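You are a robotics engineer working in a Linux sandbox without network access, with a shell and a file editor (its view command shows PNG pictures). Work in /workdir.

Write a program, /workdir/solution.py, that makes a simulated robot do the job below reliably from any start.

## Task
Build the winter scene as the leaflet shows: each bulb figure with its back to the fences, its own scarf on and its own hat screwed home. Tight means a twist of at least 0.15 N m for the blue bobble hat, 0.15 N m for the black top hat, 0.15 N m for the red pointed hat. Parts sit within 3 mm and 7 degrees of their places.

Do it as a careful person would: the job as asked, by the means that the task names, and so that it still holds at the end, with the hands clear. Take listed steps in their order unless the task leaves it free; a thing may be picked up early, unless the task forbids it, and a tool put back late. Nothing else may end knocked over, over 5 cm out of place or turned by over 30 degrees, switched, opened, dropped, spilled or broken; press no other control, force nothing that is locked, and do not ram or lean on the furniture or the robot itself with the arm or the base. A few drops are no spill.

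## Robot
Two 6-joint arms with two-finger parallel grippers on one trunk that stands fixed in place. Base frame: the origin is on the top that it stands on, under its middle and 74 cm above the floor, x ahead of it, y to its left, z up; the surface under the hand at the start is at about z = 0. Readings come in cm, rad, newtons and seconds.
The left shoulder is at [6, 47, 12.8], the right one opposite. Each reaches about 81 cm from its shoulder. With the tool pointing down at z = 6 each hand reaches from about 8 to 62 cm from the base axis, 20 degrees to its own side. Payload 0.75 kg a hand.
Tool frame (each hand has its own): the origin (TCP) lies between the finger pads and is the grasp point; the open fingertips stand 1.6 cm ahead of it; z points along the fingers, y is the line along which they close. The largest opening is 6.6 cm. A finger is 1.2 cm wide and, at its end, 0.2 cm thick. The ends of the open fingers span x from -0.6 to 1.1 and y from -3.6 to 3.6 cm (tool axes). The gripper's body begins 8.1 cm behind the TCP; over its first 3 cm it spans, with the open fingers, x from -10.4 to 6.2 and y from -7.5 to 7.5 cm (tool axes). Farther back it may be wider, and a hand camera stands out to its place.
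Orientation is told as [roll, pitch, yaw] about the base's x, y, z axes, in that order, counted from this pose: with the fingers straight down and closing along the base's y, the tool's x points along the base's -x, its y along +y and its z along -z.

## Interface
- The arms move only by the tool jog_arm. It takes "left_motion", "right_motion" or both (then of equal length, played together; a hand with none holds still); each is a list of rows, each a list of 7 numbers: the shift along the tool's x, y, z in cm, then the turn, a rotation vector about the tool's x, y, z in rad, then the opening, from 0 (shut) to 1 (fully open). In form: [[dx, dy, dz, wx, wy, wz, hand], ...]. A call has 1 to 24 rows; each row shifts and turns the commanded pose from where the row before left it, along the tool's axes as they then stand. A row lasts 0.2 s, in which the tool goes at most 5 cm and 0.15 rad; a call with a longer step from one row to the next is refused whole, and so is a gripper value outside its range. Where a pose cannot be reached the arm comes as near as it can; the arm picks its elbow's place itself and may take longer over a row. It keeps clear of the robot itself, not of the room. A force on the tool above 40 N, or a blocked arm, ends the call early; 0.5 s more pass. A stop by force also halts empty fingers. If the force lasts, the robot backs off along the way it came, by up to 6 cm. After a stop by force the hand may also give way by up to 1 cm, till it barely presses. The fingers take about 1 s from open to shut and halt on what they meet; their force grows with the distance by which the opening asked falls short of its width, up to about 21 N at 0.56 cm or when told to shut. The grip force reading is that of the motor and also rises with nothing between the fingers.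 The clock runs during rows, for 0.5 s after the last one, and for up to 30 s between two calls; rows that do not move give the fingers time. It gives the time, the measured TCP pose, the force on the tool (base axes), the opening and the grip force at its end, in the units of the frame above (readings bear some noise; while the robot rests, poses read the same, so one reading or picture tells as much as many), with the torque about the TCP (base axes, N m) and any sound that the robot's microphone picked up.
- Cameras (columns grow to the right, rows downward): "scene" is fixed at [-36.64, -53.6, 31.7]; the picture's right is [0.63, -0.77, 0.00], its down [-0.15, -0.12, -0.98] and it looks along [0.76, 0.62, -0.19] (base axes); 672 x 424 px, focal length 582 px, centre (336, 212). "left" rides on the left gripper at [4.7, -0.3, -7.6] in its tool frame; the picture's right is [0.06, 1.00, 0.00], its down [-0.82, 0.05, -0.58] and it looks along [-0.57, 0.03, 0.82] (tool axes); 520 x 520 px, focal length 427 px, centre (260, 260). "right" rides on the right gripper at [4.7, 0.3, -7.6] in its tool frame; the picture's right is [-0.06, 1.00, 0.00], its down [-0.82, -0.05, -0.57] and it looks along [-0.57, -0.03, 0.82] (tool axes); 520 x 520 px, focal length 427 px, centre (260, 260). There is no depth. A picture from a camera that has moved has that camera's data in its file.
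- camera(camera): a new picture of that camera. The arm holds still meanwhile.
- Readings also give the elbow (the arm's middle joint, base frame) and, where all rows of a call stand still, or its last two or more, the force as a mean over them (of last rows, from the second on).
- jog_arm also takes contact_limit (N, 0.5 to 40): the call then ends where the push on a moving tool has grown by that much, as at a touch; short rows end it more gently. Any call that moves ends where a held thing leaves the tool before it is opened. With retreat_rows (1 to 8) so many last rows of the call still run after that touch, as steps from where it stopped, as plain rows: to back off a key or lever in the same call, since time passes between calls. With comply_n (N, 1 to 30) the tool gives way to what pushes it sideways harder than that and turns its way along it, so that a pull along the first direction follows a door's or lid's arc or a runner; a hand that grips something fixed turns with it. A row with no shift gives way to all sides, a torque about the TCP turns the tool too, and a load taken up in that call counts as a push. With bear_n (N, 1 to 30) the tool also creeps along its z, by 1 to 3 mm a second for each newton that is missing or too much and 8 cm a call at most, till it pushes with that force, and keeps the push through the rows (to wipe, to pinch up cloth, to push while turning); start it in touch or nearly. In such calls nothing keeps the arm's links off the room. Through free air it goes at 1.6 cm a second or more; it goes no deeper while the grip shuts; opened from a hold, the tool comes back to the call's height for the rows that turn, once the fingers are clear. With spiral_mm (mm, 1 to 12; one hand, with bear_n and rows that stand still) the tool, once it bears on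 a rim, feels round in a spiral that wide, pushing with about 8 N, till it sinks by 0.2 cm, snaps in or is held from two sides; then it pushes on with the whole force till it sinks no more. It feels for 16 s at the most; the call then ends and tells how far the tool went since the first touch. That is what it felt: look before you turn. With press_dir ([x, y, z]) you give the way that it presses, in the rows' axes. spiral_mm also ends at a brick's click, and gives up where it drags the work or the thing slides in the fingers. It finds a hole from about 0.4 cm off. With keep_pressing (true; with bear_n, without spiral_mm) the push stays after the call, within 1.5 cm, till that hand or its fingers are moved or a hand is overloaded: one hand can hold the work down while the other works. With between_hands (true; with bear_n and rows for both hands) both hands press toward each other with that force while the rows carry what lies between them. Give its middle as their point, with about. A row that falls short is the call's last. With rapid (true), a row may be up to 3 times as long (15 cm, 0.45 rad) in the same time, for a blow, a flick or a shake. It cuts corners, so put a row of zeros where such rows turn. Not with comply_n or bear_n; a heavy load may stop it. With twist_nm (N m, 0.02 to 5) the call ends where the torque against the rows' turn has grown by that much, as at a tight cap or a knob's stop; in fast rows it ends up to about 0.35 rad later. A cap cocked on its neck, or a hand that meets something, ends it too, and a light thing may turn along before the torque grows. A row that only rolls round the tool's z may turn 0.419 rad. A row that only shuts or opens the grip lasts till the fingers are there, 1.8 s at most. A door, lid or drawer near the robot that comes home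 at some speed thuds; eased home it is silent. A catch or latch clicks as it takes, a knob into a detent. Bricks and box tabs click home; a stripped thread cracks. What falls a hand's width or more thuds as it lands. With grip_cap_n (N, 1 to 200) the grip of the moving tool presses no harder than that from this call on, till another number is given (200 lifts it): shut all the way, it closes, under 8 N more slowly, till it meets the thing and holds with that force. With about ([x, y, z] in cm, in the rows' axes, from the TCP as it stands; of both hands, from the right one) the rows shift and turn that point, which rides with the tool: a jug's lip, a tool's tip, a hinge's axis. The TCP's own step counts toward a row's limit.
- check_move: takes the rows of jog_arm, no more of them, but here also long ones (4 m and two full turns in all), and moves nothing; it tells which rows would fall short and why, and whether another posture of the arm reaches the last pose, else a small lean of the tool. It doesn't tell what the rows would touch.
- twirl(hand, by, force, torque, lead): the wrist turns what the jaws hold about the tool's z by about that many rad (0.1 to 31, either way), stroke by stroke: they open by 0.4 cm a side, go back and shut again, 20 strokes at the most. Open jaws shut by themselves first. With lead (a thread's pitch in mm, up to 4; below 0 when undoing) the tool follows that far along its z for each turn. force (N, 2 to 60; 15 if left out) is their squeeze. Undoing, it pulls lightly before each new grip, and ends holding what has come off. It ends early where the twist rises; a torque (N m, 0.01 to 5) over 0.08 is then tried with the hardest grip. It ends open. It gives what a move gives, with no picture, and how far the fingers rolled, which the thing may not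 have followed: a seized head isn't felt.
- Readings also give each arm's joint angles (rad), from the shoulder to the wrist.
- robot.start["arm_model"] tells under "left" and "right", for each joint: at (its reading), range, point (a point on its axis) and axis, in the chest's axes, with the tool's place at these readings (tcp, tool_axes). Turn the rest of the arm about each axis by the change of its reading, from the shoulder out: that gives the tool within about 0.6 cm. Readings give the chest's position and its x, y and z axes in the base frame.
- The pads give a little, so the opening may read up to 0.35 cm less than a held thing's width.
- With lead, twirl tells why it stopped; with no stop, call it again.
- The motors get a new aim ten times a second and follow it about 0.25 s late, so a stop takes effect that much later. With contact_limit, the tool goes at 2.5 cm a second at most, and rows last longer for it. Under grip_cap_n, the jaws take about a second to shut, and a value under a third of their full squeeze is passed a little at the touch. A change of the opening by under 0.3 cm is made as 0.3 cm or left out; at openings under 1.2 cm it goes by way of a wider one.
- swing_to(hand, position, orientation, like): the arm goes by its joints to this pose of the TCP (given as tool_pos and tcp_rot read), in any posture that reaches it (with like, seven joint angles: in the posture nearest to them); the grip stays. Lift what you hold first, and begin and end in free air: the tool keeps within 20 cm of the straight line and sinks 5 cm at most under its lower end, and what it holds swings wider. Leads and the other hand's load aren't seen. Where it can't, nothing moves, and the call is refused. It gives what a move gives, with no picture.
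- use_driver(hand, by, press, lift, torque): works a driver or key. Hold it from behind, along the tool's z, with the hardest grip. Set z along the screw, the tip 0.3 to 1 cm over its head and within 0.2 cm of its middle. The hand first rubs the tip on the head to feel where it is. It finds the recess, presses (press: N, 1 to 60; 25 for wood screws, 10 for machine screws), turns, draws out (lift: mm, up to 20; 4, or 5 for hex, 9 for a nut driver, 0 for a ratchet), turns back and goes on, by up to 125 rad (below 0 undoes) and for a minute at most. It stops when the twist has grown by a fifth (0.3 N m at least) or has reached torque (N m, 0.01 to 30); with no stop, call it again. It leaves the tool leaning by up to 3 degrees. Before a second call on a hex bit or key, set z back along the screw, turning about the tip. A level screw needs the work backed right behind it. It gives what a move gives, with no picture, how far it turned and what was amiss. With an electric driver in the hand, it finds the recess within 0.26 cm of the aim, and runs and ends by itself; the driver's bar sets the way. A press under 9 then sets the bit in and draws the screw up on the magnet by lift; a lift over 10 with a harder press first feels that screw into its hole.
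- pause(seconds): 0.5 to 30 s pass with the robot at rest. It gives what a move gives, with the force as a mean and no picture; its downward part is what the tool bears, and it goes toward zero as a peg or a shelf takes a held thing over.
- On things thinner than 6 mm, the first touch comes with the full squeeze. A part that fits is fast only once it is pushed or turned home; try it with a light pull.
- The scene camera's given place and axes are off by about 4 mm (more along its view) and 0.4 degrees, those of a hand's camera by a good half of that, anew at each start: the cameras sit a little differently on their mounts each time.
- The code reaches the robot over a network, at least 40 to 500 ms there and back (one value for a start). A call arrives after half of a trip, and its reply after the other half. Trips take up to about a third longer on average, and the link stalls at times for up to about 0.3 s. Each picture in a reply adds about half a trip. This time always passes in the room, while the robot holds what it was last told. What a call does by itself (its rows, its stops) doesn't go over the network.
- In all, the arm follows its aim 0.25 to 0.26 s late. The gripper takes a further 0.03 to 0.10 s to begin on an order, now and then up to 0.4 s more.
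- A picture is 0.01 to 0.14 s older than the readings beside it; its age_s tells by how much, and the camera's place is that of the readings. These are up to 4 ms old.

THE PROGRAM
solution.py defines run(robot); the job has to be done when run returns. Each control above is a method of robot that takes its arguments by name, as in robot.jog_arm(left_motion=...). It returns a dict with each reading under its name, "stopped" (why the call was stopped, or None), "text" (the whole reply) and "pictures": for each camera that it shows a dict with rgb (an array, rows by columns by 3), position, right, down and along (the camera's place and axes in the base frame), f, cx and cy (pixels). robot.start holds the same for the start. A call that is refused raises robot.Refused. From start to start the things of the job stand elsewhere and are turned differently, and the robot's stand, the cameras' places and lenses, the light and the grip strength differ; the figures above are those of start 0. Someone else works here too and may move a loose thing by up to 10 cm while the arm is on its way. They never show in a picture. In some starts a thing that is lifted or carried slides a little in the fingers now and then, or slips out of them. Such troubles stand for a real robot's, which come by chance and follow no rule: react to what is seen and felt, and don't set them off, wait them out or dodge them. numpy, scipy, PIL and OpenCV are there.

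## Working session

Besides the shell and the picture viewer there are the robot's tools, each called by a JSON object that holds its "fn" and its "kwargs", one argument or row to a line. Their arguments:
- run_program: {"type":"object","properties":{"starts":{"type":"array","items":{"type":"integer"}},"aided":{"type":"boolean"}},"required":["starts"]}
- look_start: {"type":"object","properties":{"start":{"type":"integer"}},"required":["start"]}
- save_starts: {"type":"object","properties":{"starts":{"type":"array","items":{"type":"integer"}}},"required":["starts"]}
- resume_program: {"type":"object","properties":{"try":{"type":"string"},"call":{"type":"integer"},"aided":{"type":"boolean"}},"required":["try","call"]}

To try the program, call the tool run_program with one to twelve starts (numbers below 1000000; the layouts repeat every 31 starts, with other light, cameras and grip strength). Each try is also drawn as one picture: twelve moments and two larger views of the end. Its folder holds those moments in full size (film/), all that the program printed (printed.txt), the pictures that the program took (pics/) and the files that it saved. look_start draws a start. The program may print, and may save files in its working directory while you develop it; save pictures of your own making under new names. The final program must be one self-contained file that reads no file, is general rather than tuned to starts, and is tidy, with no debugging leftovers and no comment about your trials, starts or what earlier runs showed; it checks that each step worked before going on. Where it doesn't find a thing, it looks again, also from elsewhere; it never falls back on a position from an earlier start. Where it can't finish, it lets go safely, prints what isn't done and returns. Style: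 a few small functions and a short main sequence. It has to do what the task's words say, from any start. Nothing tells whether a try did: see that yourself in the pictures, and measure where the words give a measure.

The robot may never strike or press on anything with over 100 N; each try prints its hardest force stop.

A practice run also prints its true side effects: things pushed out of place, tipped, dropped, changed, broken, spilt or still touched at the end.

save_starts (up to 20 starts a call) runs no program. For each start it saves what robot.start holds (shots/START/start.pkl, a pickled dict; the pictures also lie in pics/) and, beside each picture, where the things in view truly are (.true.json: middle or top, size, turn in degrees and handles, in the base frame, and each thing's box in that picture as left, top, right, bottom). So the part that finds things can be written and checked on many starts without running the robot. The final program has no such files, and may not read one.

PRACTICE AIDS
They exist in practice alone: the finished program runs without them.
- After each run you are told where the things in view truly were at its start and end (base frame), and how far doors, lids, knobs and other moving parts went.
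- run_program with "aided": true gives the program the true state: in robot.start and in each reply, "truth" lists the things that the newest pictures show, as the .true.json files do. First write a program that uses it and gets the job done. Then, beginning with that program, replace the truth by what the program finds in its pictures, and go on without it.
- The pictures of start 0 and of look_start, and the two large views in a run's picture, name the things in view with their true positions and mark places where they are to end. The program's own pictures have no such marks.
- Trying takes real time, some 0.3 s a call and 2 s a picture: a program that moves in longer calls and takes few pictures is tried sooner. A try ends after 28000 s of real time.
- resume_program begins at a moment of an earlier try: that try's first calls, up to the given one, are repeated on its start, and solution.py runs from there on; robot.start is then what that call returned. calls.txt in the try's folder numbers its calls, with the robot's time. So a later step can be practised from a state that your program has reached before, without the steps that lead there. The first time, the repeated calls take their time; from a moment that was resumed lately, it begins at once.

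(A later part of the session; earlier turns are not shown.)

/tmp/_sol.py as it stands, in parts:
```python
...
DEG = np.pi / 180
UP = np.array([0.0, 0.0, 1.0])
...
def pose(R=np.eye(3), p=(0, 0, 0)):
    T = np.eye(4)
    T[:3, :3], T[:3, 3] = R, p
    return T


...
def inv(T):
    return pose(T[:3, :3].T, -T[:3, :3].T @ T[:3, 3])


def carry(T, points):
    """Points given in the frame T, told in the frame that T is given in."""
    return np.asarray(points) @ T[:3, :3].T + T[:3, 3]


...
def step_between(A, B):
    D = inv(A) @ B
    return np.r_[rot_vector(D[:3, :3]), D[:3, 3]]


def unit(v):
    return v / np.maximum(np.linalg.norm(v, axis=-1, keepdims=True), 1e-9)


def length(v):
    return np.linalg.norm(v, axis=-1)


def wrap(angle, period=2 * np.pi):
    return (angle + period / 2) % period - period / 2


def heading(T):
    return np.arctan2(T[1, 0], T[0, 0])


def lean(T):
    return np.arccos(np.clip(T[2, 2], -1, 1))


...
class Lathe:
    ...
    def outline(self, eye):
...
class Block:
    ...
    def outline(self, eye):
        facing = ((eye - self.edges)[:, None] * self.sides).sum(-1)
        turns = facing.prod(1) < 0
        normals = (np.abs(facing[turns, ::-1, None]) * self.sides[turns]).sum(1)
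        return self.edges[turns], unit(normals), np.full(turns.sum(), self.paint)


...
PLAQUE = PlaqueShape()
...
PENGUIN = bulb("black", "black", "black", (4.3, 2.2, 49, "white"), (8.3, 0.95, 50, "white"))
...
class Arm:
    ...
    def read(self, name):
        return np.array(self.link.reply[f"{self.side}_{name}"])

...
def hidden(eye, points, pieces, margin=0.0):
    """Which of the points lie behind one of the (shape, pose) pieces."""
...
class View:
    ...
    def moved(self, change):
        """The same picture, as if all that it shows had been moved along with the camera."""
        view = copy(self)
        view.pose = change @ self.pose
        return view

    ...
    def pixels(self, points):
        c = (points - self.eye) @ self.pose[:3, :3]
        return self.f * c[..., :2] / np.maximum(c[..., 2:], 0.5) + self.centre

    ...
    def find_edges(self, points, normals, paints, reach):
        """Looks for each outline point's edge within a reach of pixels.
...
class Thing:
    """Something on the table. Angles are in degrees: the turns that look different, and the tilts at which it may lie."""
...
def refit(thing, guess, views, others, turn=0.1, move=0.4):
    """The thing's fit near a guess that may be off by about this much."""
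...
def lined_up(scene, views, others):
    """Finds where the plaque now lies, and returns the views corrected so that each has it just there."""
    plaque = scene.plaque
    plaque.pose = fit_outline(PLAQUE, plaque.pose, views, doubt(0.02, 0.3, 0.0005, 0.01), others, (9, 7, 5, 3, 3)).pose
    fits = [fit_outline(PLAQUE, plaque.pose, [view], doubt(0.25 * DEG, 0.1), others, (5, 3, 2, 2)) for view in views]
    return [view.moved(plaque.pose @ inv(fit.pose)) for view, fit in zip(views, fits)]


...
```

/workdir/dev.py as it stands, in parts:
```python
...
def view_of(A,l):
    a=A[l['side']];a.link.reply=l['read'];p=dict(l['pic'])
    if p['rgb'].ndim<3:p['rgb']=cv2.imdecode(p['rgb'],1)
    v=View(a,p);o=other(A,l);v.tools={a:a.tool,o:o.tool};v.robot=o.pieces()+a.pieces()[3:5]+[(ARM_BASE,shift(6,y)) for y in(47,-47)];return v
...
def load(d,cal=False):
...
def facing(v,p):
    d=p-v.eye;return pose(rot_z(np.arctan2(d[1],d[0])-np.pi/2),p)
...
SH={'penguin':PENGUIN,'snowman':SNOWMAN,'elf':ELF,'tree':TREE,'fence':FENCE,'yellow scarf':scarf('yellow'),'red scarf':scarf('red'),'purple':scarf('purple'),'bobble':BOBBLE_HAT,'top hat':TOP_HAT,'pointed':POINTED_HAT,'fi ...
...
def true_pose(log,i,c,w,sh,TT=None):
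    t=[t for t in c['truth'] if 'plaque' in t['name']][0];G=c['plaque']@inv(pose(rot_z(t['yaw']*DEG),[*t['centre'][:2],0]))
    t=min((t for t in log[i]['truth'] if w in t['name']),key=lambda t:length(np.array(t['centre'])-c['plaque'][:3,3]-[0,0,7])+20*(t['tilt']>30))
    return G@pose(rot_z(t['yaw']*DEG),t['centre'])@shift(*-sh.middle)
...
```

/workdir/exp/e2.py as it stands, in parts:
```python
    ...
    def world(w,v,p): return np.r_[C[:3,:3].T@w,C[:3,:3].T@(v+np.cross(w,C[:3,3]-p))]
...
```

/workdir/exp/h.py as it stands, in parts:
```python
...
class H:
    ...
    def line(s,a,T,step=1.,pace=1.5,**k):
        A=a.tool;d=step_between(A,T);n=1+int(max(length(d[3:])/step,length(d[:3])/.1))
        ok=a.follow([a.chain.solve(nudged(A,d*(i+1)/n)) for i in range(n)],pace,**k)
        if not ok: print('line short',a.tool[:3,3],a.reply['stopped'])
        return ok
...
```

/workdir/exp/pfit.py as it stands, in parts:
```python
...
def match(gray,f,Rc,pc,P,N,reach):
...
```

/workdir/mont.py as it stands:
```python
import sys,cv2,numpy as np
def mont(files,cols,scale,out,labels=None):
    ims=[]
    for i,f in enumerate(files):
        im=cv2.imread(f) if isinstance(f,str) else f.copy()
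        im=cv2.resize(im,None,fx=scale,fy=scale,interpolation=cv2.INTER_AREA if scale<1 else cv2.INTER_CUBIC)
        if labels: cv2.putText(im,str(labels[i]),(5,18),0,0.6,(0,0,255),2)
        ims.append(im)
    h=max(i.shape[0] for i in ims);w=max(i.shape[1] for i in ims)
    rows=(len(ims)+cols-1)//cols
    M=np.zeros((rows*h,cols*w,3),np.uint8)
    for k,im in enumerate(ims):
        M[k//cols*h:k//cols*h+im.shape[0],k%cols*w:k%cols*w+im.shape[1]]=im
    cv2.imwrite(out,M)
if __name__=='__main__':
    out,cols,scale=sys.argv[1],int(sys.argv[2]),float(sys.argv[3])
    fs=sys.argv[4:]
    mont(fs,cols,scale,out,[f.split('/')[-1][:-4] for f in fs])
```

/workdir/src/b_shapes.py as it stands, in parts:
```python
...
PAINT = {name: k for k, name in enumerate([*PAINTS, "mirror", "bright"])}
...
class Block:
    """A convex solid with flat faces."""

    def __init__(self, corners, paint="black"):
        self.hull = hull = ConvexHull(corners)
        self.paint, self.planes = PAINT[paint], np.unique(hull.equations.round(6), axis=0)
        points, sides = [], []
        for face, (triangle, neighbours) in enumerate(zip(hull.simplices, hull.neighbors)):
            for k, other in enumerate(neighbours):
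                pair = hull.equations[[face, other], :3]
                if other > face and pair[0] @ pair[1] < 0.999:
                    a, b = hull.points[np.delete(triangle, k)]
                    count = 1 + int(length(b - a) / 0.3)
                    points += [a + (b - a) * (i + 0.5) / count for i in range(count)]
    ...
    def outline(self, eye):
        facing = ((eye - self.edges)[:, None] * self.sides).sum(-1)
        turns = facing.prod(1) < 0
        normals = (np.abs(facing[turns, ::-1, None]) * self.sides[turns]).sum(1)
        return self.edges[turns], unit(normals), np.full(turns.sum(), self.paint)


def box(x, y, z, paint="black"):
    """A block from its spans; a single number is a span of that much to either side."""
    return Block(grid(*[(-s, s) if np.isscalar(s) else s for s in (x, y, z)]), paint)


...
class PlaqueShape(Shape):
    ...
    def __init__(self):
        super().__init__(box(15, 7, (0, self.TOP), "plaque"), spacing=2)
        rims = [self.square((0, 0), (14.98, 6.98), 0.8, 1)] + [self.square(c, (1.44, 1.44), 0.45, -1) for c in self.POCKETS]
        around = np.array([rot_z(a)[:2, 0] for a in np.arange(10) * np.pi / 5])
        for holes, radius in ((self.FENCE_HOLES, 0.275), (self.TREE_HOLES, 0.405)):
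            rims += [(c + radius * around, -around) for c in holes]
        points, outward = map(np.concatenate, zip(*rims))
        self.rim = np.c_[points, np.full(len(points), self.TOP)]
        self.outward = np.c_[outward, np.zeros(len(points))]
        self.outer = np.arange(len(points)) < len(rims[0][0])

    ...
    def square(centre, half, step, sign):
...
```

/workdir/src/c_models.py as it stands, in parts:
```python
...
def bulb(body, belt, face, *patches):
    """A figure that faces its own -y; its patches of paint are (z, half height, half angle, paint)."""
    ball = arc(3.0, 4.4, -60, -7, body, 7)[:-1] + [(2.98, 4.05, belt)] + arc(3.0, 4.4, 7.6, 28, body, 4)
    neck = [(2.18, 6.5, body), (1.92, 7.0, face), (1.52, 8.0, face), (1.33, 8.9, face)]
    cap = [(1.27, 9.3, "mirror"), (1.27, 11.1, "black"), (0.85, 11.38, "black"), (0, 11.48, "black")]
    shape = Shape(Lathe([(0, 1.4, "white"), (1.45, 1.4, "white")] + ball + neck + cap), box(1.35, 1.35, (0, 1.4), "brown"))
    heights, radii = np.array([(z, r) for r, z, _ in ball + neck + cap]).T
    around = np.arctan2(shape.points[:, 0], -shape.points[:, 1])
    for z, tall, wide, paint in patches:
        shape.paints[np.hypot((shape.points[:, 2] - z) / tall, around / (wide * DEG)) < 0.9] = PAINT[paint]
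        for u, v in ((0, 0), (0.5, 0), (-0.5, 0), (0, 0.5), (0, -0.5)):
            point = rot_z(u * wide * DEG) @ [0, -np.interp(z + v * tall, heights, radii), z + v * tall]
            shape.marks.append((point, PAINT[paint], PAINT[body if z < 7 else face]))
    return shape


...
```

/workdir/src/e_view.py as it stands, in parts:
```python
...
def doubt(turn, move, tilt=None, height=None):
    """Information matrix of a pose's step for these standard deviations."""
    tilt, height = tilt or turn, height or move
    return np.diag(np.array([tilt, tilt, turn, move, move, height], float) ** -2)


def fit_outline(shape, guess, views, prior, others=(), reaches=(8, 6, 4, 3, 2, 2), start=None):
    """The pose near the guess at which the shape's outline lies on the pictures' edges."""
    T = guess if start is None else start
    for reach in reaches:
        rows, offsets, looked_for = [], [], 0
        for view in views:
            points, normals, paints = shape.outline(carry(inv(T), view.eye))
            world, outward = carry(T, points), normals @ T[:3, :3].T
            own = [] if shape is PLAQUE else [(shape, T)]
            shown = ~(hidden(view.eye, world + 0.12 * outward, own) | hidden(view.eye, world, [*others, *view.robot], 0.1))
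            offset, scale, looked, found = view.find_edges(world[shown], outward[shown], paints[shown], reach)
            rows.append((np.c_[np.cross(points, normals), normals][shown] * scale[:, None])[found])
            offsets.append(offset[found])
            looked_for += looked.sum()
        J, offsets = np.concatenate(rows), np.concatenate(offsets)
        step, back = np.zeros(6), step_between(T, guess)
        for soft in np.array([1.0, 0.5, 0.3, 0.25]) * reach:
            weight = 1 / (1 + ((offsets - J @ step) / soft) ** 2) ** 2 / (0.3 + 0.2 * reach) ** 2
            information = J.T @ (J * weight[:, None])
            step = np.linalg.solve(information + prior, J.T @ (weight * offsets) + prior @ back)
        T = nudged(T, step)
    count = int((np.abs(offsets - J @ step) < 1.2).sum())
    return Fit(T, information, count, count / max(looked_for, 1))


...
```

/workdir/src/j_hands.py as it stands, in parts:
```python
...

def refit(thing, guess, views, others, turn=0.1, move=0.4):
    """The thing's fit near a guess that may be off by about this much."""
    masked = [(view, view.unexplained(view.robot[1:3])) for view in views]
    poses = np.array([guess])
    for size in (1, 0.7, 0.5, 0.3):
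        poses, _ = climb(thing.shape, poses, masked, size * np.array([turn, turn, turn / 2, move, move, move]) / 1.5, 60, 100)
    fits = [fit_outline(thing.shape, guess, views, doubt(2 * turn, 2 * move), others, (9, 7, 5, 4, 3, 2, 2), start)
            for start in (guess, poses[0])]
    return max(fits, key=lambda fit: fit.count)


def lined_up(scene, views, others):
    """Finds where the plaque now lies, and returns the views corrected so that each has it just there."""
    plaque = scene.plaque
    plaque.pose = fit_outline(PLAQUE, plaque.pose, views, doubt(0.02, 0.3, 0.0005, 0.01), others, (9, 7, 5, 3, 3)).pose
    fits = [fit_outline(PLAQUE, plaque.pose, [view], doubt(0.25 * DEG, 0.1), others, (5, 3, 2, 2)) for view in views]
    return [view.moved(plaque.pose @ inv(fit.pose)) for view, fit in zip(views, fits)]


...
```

```bash
cd /workdir && grep -v shot runs/028*/out.txt
```

```text
G [0.21 0.25] -0.25751234937741185
penguin left 0.03 pitch 0 0.0s
 grip 2.44 d[-0.09 -0.1   0.07] tilt 0.6 yaw 0.6
 views [(0, array([ -3., -19.,  17.])), (1, array([ 18., -15.,  11.])), (2, array([ 5., -1., 19.]))] fit 245 0.67 d[ 0.   -0.37  0.07] tilt 1.2 yaw 3.1 | plaque d[-0.04 -0.01  0.  ] tilt 0.0 yaw -0.0
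  truth err [-0.18 -0.5  -1.19] yaw 3.5 tilt 0 1.1
    sink [-0.28  0.28  0.7 ] 0.6 0.6 1.9
    sink [-0.05 -0.12 -0.72] 0.5 0.7 1.8
    sink [-0.24  0.07 -0.8 ] 0.6 0.7 4.2
  BLOCKED [3, 4, 5] d[-0.21  0.12 -0.03] tilt 1.8 yaw 1.4 by reading d[-0.16  0.02 -0.04] tilt 0.8 yaw 0.6 plaque d[0.02 0.01 0.01] tilt 0.0 yaw 0.0
 views [(6, array([-15., -13.,  17.])), (7, array([ 18., -14.,  12.])), (8, array([ 4., -1., 19.]))] fit 257 0.66 d[-0.01  0.03 -0.06] tilt 0.9 yaw 1.8 | plaque d[-0.01 -0.01 -0.01] tilt 0.0 yaw -0.0
  truth err [-0.02 -0.7  -0.23] yaw 0.5 tilt 1 1.4
    sink [ 0.78 -0.56 -1.51] 0.6 -0.3 2.3
    sink [-0.03  0.03 -1.61] 0.7 -0.3 0.7
    sink [ 0.55 -0.36 -4.4 ] 0.7 -0.2 1.4
    sink [ -0.1    0.32 -11.27] 1.0 -0.2 7.2
 home [ -0.1    0.32 -11.27] [ 2.1 -4.9  7.2] 2.44
  truth [([33.7, 3.1, 6.5], 168.0, 0)] [([24.3, 2.2, 0.9], 169.0, 0)]
 goal [33.69  3.22  6.43] 5.4s
snowman left 0.21 pitch 0 0.2s
 grip 2.44 d[-0.05 -0.01 -0.02] tilt 0.2 yaw -0.0
 views [(10, array([ 17., -15.,  11.])), (11, array([-12., -22.,  20.])), (12, array([ 5., -1., 19.]))] fit 276 0.72 d[-0.14 -0.14 -0.26] tilt 1.0 yaw 0.6 | plaque d[0.   0.01 0.  ] tilt 0.0 yaw -0.0
  truth err [-0.04  0.5  -0.43] yaw 0.7 tilt 1 1.3
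    sink [ 0.05 -0.78 -0.44] 0.4 0.1 1.6
    sink [-0.2   0.25 -0.93] 0.3 0.1 2.0
    sink [-0.2   0.25 -1.23] 0.3 0.1 6.9
    sink [-0.42  0.33 -3.91] 0.4 0.0 2.4
    sink [ -1.03   0.56 -11.19] 0.5 -0.0 8.8
 home [ -1.03   0.56 -11.19] [ 1.6 -2.8  8.8] 2.44
  truth [([24.9, 4.9, 6.5], 168.0, 0)] [([24.3, 2.2, 0.9], 169.0, 0)]
 goal [24.86  4.93  6.44] 2.4s
```

```bash
cd /workdir && cat >> dev.py <<'EOF'

def edges_img(v,shape,T,p,others=(),r=58,z=4,reach=3):
    im=cv2.resize(np.clip((v.rgb[:,:,::-1]/255.)**.6*255,0,255).astype(np.uint8),None,fx=z,fy=z,interpolation=cv2.INTER_CUBIC)
    P,N,pa=shape.outline(carry(inv(T),v.eye));W=carry(T,P);O=N@T[:3,:3].T
    ok=~(hidden(v.eye,W+.12*O,[] if shape is PLAQUE else[(shape,T)])|hidden(v.eye,W,[*others,*v.robot],.1))
    off,sc,lo,fo=v.find_edges(W[ok],O[ok],pa[ok],reach);u=v.pixels(W[ok]);d=unit((O[ok]@v.pose[:3,:3])[:,:2])
    for a,b,o,f in zip(u,d,off,fo):
        c=tuple(((a+.5)*z).astype(int));cv2.circle(im,c,1,(0,255,0) if f else(0,0,255),-1)
        if f:cv2.line(im,c,tuple(((a+b*o*4+.5)*z).astype(int)),(255,0,255),1)
    u=(v.pixels(np.array(p))+.5)*z;up=v.pixels(np.array(p)+UP)-v.pixels(np.array(p));M=cv2.getRotationMatrix2D(tuple(map(float,u)),np.arctan2(up[0],-up[1])/DEG,1);M[:,2]+=r*z-u
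    return cv2.warpAffine(im,M,(2*r*z,2*r*z))
class Sc:pass
def offline_fit(A,log,c,idx,w,sh,guess=None):
    V=[view_of(A,log[i]) for i in idx];h=V[-1].arm;sc=Sc();sc.plaque=Thing('p',PLAQUE,pose=c['plaque'])
    T=true_pose(log,idx[0],c,w,sh) if guess is None else guess
    V=lined_up(sc,V,[(sh,T)]);V=[v.moved(V[-1].tools[h]@inv(v.tools[h])) for v in V]
    return V,T,sc.plaque.pose,refit(Thing('x',sh),T,V,[])
EOF
cat > _c.py <<'EOF'
from dev import *
A,log,c=load('28');ims=[]
for idx in((0,1,2),(6,7,8)):
    V,T,P,f=offline_fit(A,log,c,idx,'penguin',PENGUIN)
    print(step_between(T,f.pose)*[57,57,57,10,10,10],np.sqrt(np.diag(np.linalg.inv(f.information)))*[57,57,57,10,10,10])
    for v in V[:2]:ims.append(edges_img(v,PENGUIN,f.pose,f.pose[:3,3]+UP))
    for v in V[:2]:ims.append(edges_img(v,PLAQUE,P,f.pose[:3,3]+UP*0,[(PENGUIN,f.pose)]))
cv2.imwrite('v/a.png',np.vstack([np.hstack(ims[:4]),np.hstack(ims[4:])]))
EOF
python3 _c.py
```

```text
[-0.66 -0.81  3.27  0.43 -2.09 -0.14] [0.15 0.11 0.73 0.12 0.13 0.08]
[ 1.33  0.53  0.48 -0.66 -0.3  -0.33] [0.12 0.1  0.73 0.11 0.11 0.07]
```

View /workdir/v/a.png

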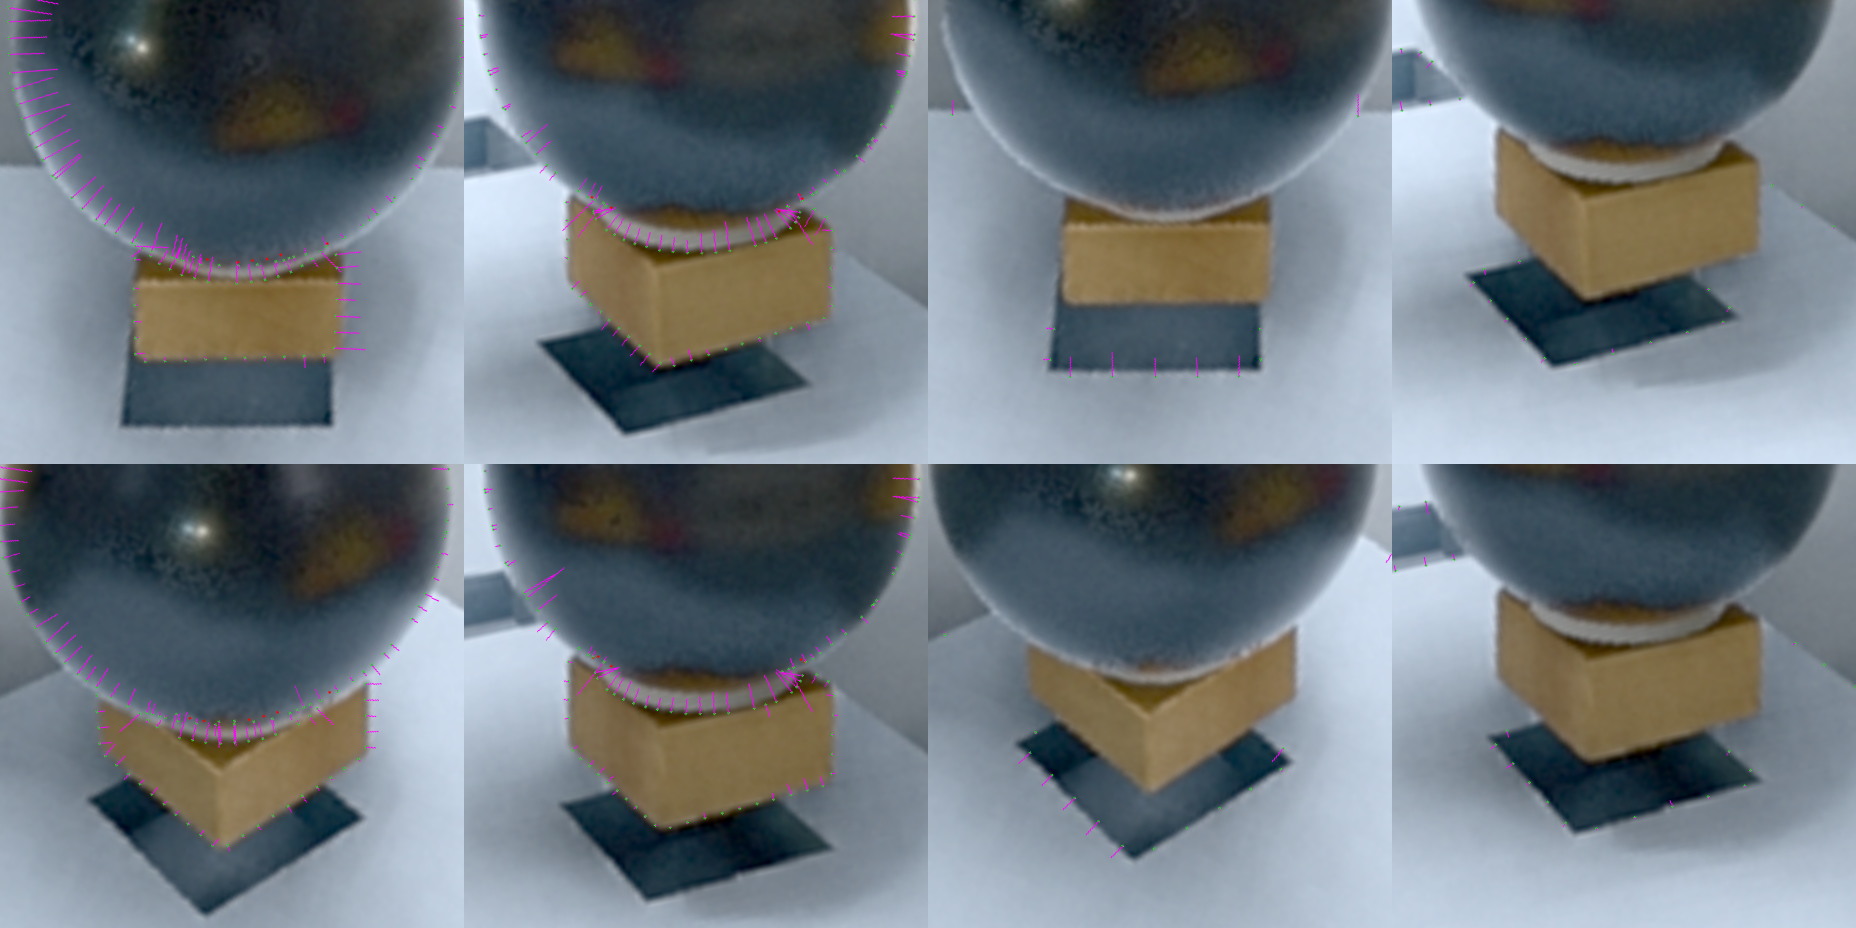

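```bash
cd /workdir && python3 - <<'EOF'
s=open('src/b_shapes.py').read()
s=s.replace('''    """A convex solid with flat faces."""

    def __init__(self, corners, paint="black"):
        self.hull = hull = ConvexHull(corners)
''','''    """A convex solid with flat faces. Where its creases show, they count as outline too."""

    def __init__(self, corners, paint="black", creases=False):
        self.creases = creases
        self.hull = hull = ConvexHull(corners)
''')
s=s.replace('''        turns = facing.prod(1) < 0
        normals = (np.abs(facing[turns, ::-1, None]) * self.sides[turns]).sum(1)
        return self.edges[turns], unit(normals), np.full(turns.sum(), self.paint)
''','''        crease = (facing.min(1) > 0.2 * length(eye - self.edges)) & self.creases
        shown = (facing.prod(1) < 0) | crease
        normals = (facing[:, ::-1, None] * self.sides * [[1], [-1]]).sum(1) * np.sign(facing[:, 1:])
        return self.edges[shown], unit(normals[shown]), np.where(crease, PAINT["mirror"], self.paint)[shown]
''')
s=s.replace('''def box(x, y, z, paint="black"):''','''def box(x, y, z, paint="black", creases=False):''').replace('for s in (x, y, z)]), paint)','for s in (x, y, z)]), paint, creases)')
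s=s.replace('self.square(c, (1.44, 1.44), 0.45, -1)','self.square(c, (1.44, 1.44), 0.3, -1)')
open('src/b_shapes.py','w').write(s)
s=open('src/c_models.py').read()
s=s.replace('box(1.35, 1.35, (0, 1.4), "brown")','box(1.35, 1.35, (0, 1.4), "brown", True)')
open('src/c_models.py','w').write(s)
s=open('src/e_view.py').read()
s=s.replace('''reaches=(8, 6, 4, 3, 2, 2), start=None):
    """The pose near the guess at which the shape's outline lies on the pictures' edges."""''','''reaches=(8, 6, 4, 3, 2, 2), start=None, focus=None):
    """The pose near the guess at which the shape's outline lies on the pictures' edges, above all near the focus points."""''')
s=s.replace('rows, offsets, looked_for = [], [], 0','rows, offsets, places, looked_for = [], [], [], 0')
s=s.replace('''            offsets.append(offset[found])
''','''            offsets.append(offset[found])
            places.append(world[shown][found])
''')
s=s.replace('''        J, offsets = np.concatenate(rows), np.concatenate(offsets)
''','''        J, offsets, places = map(np.concatenate, (rows, offsets, places))
        heed = 1 if focus is None else 0.06 + 6 / (1 + (length(places[:, None] - focus).min(1) / 2.4) ** 6)
''')
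s=s.replace('weight = 1 / (1 + ((offsets','weight = heed / (1 + ((offsets')
open('src/e_view.py','w').write(s)
s=open('src/j_hands.py').read()
s=s.replace('def lined_up(scene, views, others):','def lined_up(scene, views, others, focus=None):').replace('others, (5, 3, 2, 2)) for view in views]','others, (5, 3, 2, 2), focus=focus)\n            for view in views]')
s=s.replace('def refit(thing, guess, views, others, turn=0.1, move=0.4):','def refit(thing, guess, views, others, turn=0.1, move=0.4, tips=None):')
s=s.replace('''others, (9, 7, 5, 4, 3, 2, 2), start)
            for start in (guess, poses[0])]
    return max(fits, key=lambda fit: fit.count)''','''others, (9, 7, 5, 4, 3, 2), start)
            for start in (guess, poses[0])]
    fit = max(fits, key=lambda fit: fit.count)
    if tips is not None:
        fit.pose = fit_outline(thing.shape, fit.pose, views, doubt(0.15, 0.3, 0.02), others, (4, 3, 2, 2),
                               focus=carry(fit.pose, tips)).pose
    return fit''')
open('src/j_hands.py','w').write(s)
s=open('dev.py').read()
s=s.replace("def offline_fit(A,log,c,idx,w,sh,guess=None):","def offline_fit(A,log,c,idx,w,sh,guess=None,tips=None,hole=None):").replace("V=lined_up(sc,V,[(sh,T)])","V=lined_up(sc,V,[(sh,T)],None if hole is None else carry(c['plaque'],hole))").replace("refit(Thing('x',sh),T,V,[])","refit(Thing('x',sh),T,V,[],tips=tips)")
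open('dev.py','w').write(s)
EOF
cat > _c.py <<'EOF'
from dev import *
import re
res={'foot_v':[],'foot_b':[],'crease':[],'pocket':[]}
for d in sorted(glob.glob('runs/02[578]_*')):
    A,log,c=load(d);txt=open(d+'/out.txt').read();name=None
    for line in txt.split('\n'):
        if re.match('[a-z]',line):name=line.split()[0]
        if line.startswith(' views') and name in('penguin','snowman','elf'):
            idx=[int(x) for x in re.findall(r'\((\d+), array',line)];k=('penguin','snowman','elf').index(name);sh=SH[name]
            T=true_pose(log,idx[0],c,name,sh)
            if [t for t in log[idx[0]]['truth'] if name in t['name']][0]['tilt']>6:continue
            hole=np.array([[*PLAQUE.POCKETS[k],1.8]])
            V,T,P,f0=offline_fit(A,log,c,idx,name,sh)
            V,T,P,f=offline_fit(A,log,c,idx,name,sh,tips=np.array([[0,0,.3]]),hole=hole)
            e=lambda f:np.r_[(carry(f.pose,sh.middle)-carry(T,sh.middle))*10,wrap(heading(f.pose)-heading(T))/DEG,lean(f.pose)/DEG]
            print(d[5:],name[:4],idx,e(f0),e(f),'tip diff',10*(f.pose-f0.pose)[:3,3])
            for v in V[:-1]:
                for s,S,oth in((sh,f.pose,[(sh,f.pose)]),(PLAQUE,P,[(sh,f.pose)])):
                    Pp,N,pa=s.outline(carry(inv(S),v.eye));W=carry(S,Pp);O=N@S[:3,:3].T;ok=~hidden(v.eye,W+.12*O,oth)
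                    off,sc,lo,fo=v.find_edges(W,O,pa,2);ok&=fo;mm=off/sc*10
                    if s is PLAQUE:res['pocket']+=list(mm[ok&(length(Pp-hole)<2.2)])
                    else:
                        b=ok&(pa==PAINT['brown']);res['foot_v']+=list(mm[b&(Pp[:,2]>.01)&(Pp[:,2]<1.39)]);res['foot_b']+=list(mm[b&(Pp[:,2]<.01)]);res['crease']+=list(mm[ok&(pa==PAINT['mirror'])&(Pp[:,2]<1.5)]*np.sign(O[ok&(pa==PAINT['mirror'])&(Pp[:,2]<1.5),2]))
for k,r in res.items():print(k,len(r),np.percentile(r,[16,50,84]))
EOF
python3 _c.py
```

```text
025_start1 peng [0, 1, 2] [ 0.48  0.49 -0.56  2.57  1.58] [0.88 0.84 0.2  0.83 0.25] tip diff [ 0.94 -1.11  0.74]
025_start1 peng [3, 4, 5] [-0.3   0.53  0.08 -0.91  1.66] [ 0.05  0.77  0.58 -0.47  2.11] tip diff [ 0.03 -0.3   0.52]
025_start1 peng [6, 7, 8] [ 0.74  1.9   0.1  -0.85  4.16] [ 1.06  1.91  0.57 -0.53  4.37] tip diff [ 0.07 -0.34  0.48]
025_start1 elf [10, 11, 12] [ 0.41  0.76 -0.64  0.69  1.34] [ 0.02  1.38 -0.2   0.36  2.65] tip diff [ 0.12 -0.62  0.49]
025_start1 elf [13, 14, 15] [ 0.15  0.32 -1.02  0.06  3.32] [ 0.15  0.84 -0.32  1.41  1.83] tip diff [ 0.43 -1.24  0.63]
025_start1 elf [16, 17, 18] [-0.17 -0.44 -1.41  1.13  2.03] [-0.07 -0.42 -0.44  0.63  1.6 ] tip diff [ 0.26 -0.8   0.95]
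025_start3 peng [0, 1, 2] [ 0.25 -0.4  -1.35  1.4   0.5 ] [ 0.59  0.8  -0.85  0.95  2.05] tip diff [ 0.45 -0.35  0.54]
025_start3 snow [4, 5, 6] [-0.04 -0.13 -0.34  0.61  0.67] [ 0.1  -0.2   0.15 -0.35  0.4 ] tip diff [ 0.3  -1.05  0.48]
025_start3 elf [8, 9, 10] [-0.32  0.46 -1.55  0.43  0.48] [-0.8   0.55 -1.16 -0.06  0.75] tip diff [-0.14 -0.61  0.4 ]
027_start1 peng [0, 1, 2] [ 0.37  0.55 -0.08  0.8   1.67] [ 1.04  0.68  0.85 -0.14  0.14] tip diff [ 1.26 -1.42  0.9 ]
027_start1 peng [3, 4] [-0.88  1.13 -1.74  0.34  1.22] [ 0.37  0.4  -0.04 -0.02  2.75] tip diff [ 2.31 -1.87  1.75]
027_start1 peng [5, 6] [-0.16  0.91 -0.76  0.79  0.33] [ 0.97  0.89  0.58 -0.06  1.89] tip diff [ 2.07 -1.68  1.37]
027_start1 peng [7, 8] [-1.39  1.8  -1.73  0.82  0.32] [-0.58  1.55 -0.32  0.14  2.05] tip diff [ 2.13 -1.69  1.44]
027_start1 snow [13, 14, 15] [ 0.95 -0.08 -0.46  0.45  3.17] [1.07 0.4  0.88 0.43 1.9 ] tip diff [ 0.73 -0.81  1.29]
027_start1 snow [16, 17, 18] [ 0.31 -0.57 -0.46  1.54  0.08] [ 0.37 -0.12  1.06  1.04  0.61] tip diff [-0.23 -0.09  1.52]
027_start1 snow [19, 20, 21] [ 0.73 -0.56  0.34  1.37  0.74] [ 1.42 -0.25  1.29  0.41  1.03] tip diff [0.45 0.02 0.96]
027_start1 elf [23, 24, 25] [-0.29 -0.33 -0.7   0.46  0.41] [-0.41 -0.06 -0.31  0.19  0.63] tip diff [ 0.35 -0.47  0.39]
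028_start1 peng [0, 1, 2] [ 0.68  1.28 -0.15  1.64  1.01] [1.09 1.68 0.53 0.52 0.75] tip diff [ 1.1  -1.1   0.67]
028_start1 peng [6, 7, 8] [ 0.32  1.57 -0.42  0.62  1.42] [ 0.5   1.98 -0.11 -0.23  2.02] tip diff [ 0.2  -0.2   0.33]
028_start1 snow [10, 11, 12] [ 1.19  0.3  -1.45  1.06  1.29] [ 0.8   0.66 -1.22  0.65  0.38] tip diff [ 0.39 -0.17  0.22]
foot_v 319 [0.   0.11 0.38]
foot_b 650 [-0.11  0.05  0.19]
crease 329 [-0.55 -0.18  0.6 ]
pocket 596 [-0.26 -0.01  0.18]
```

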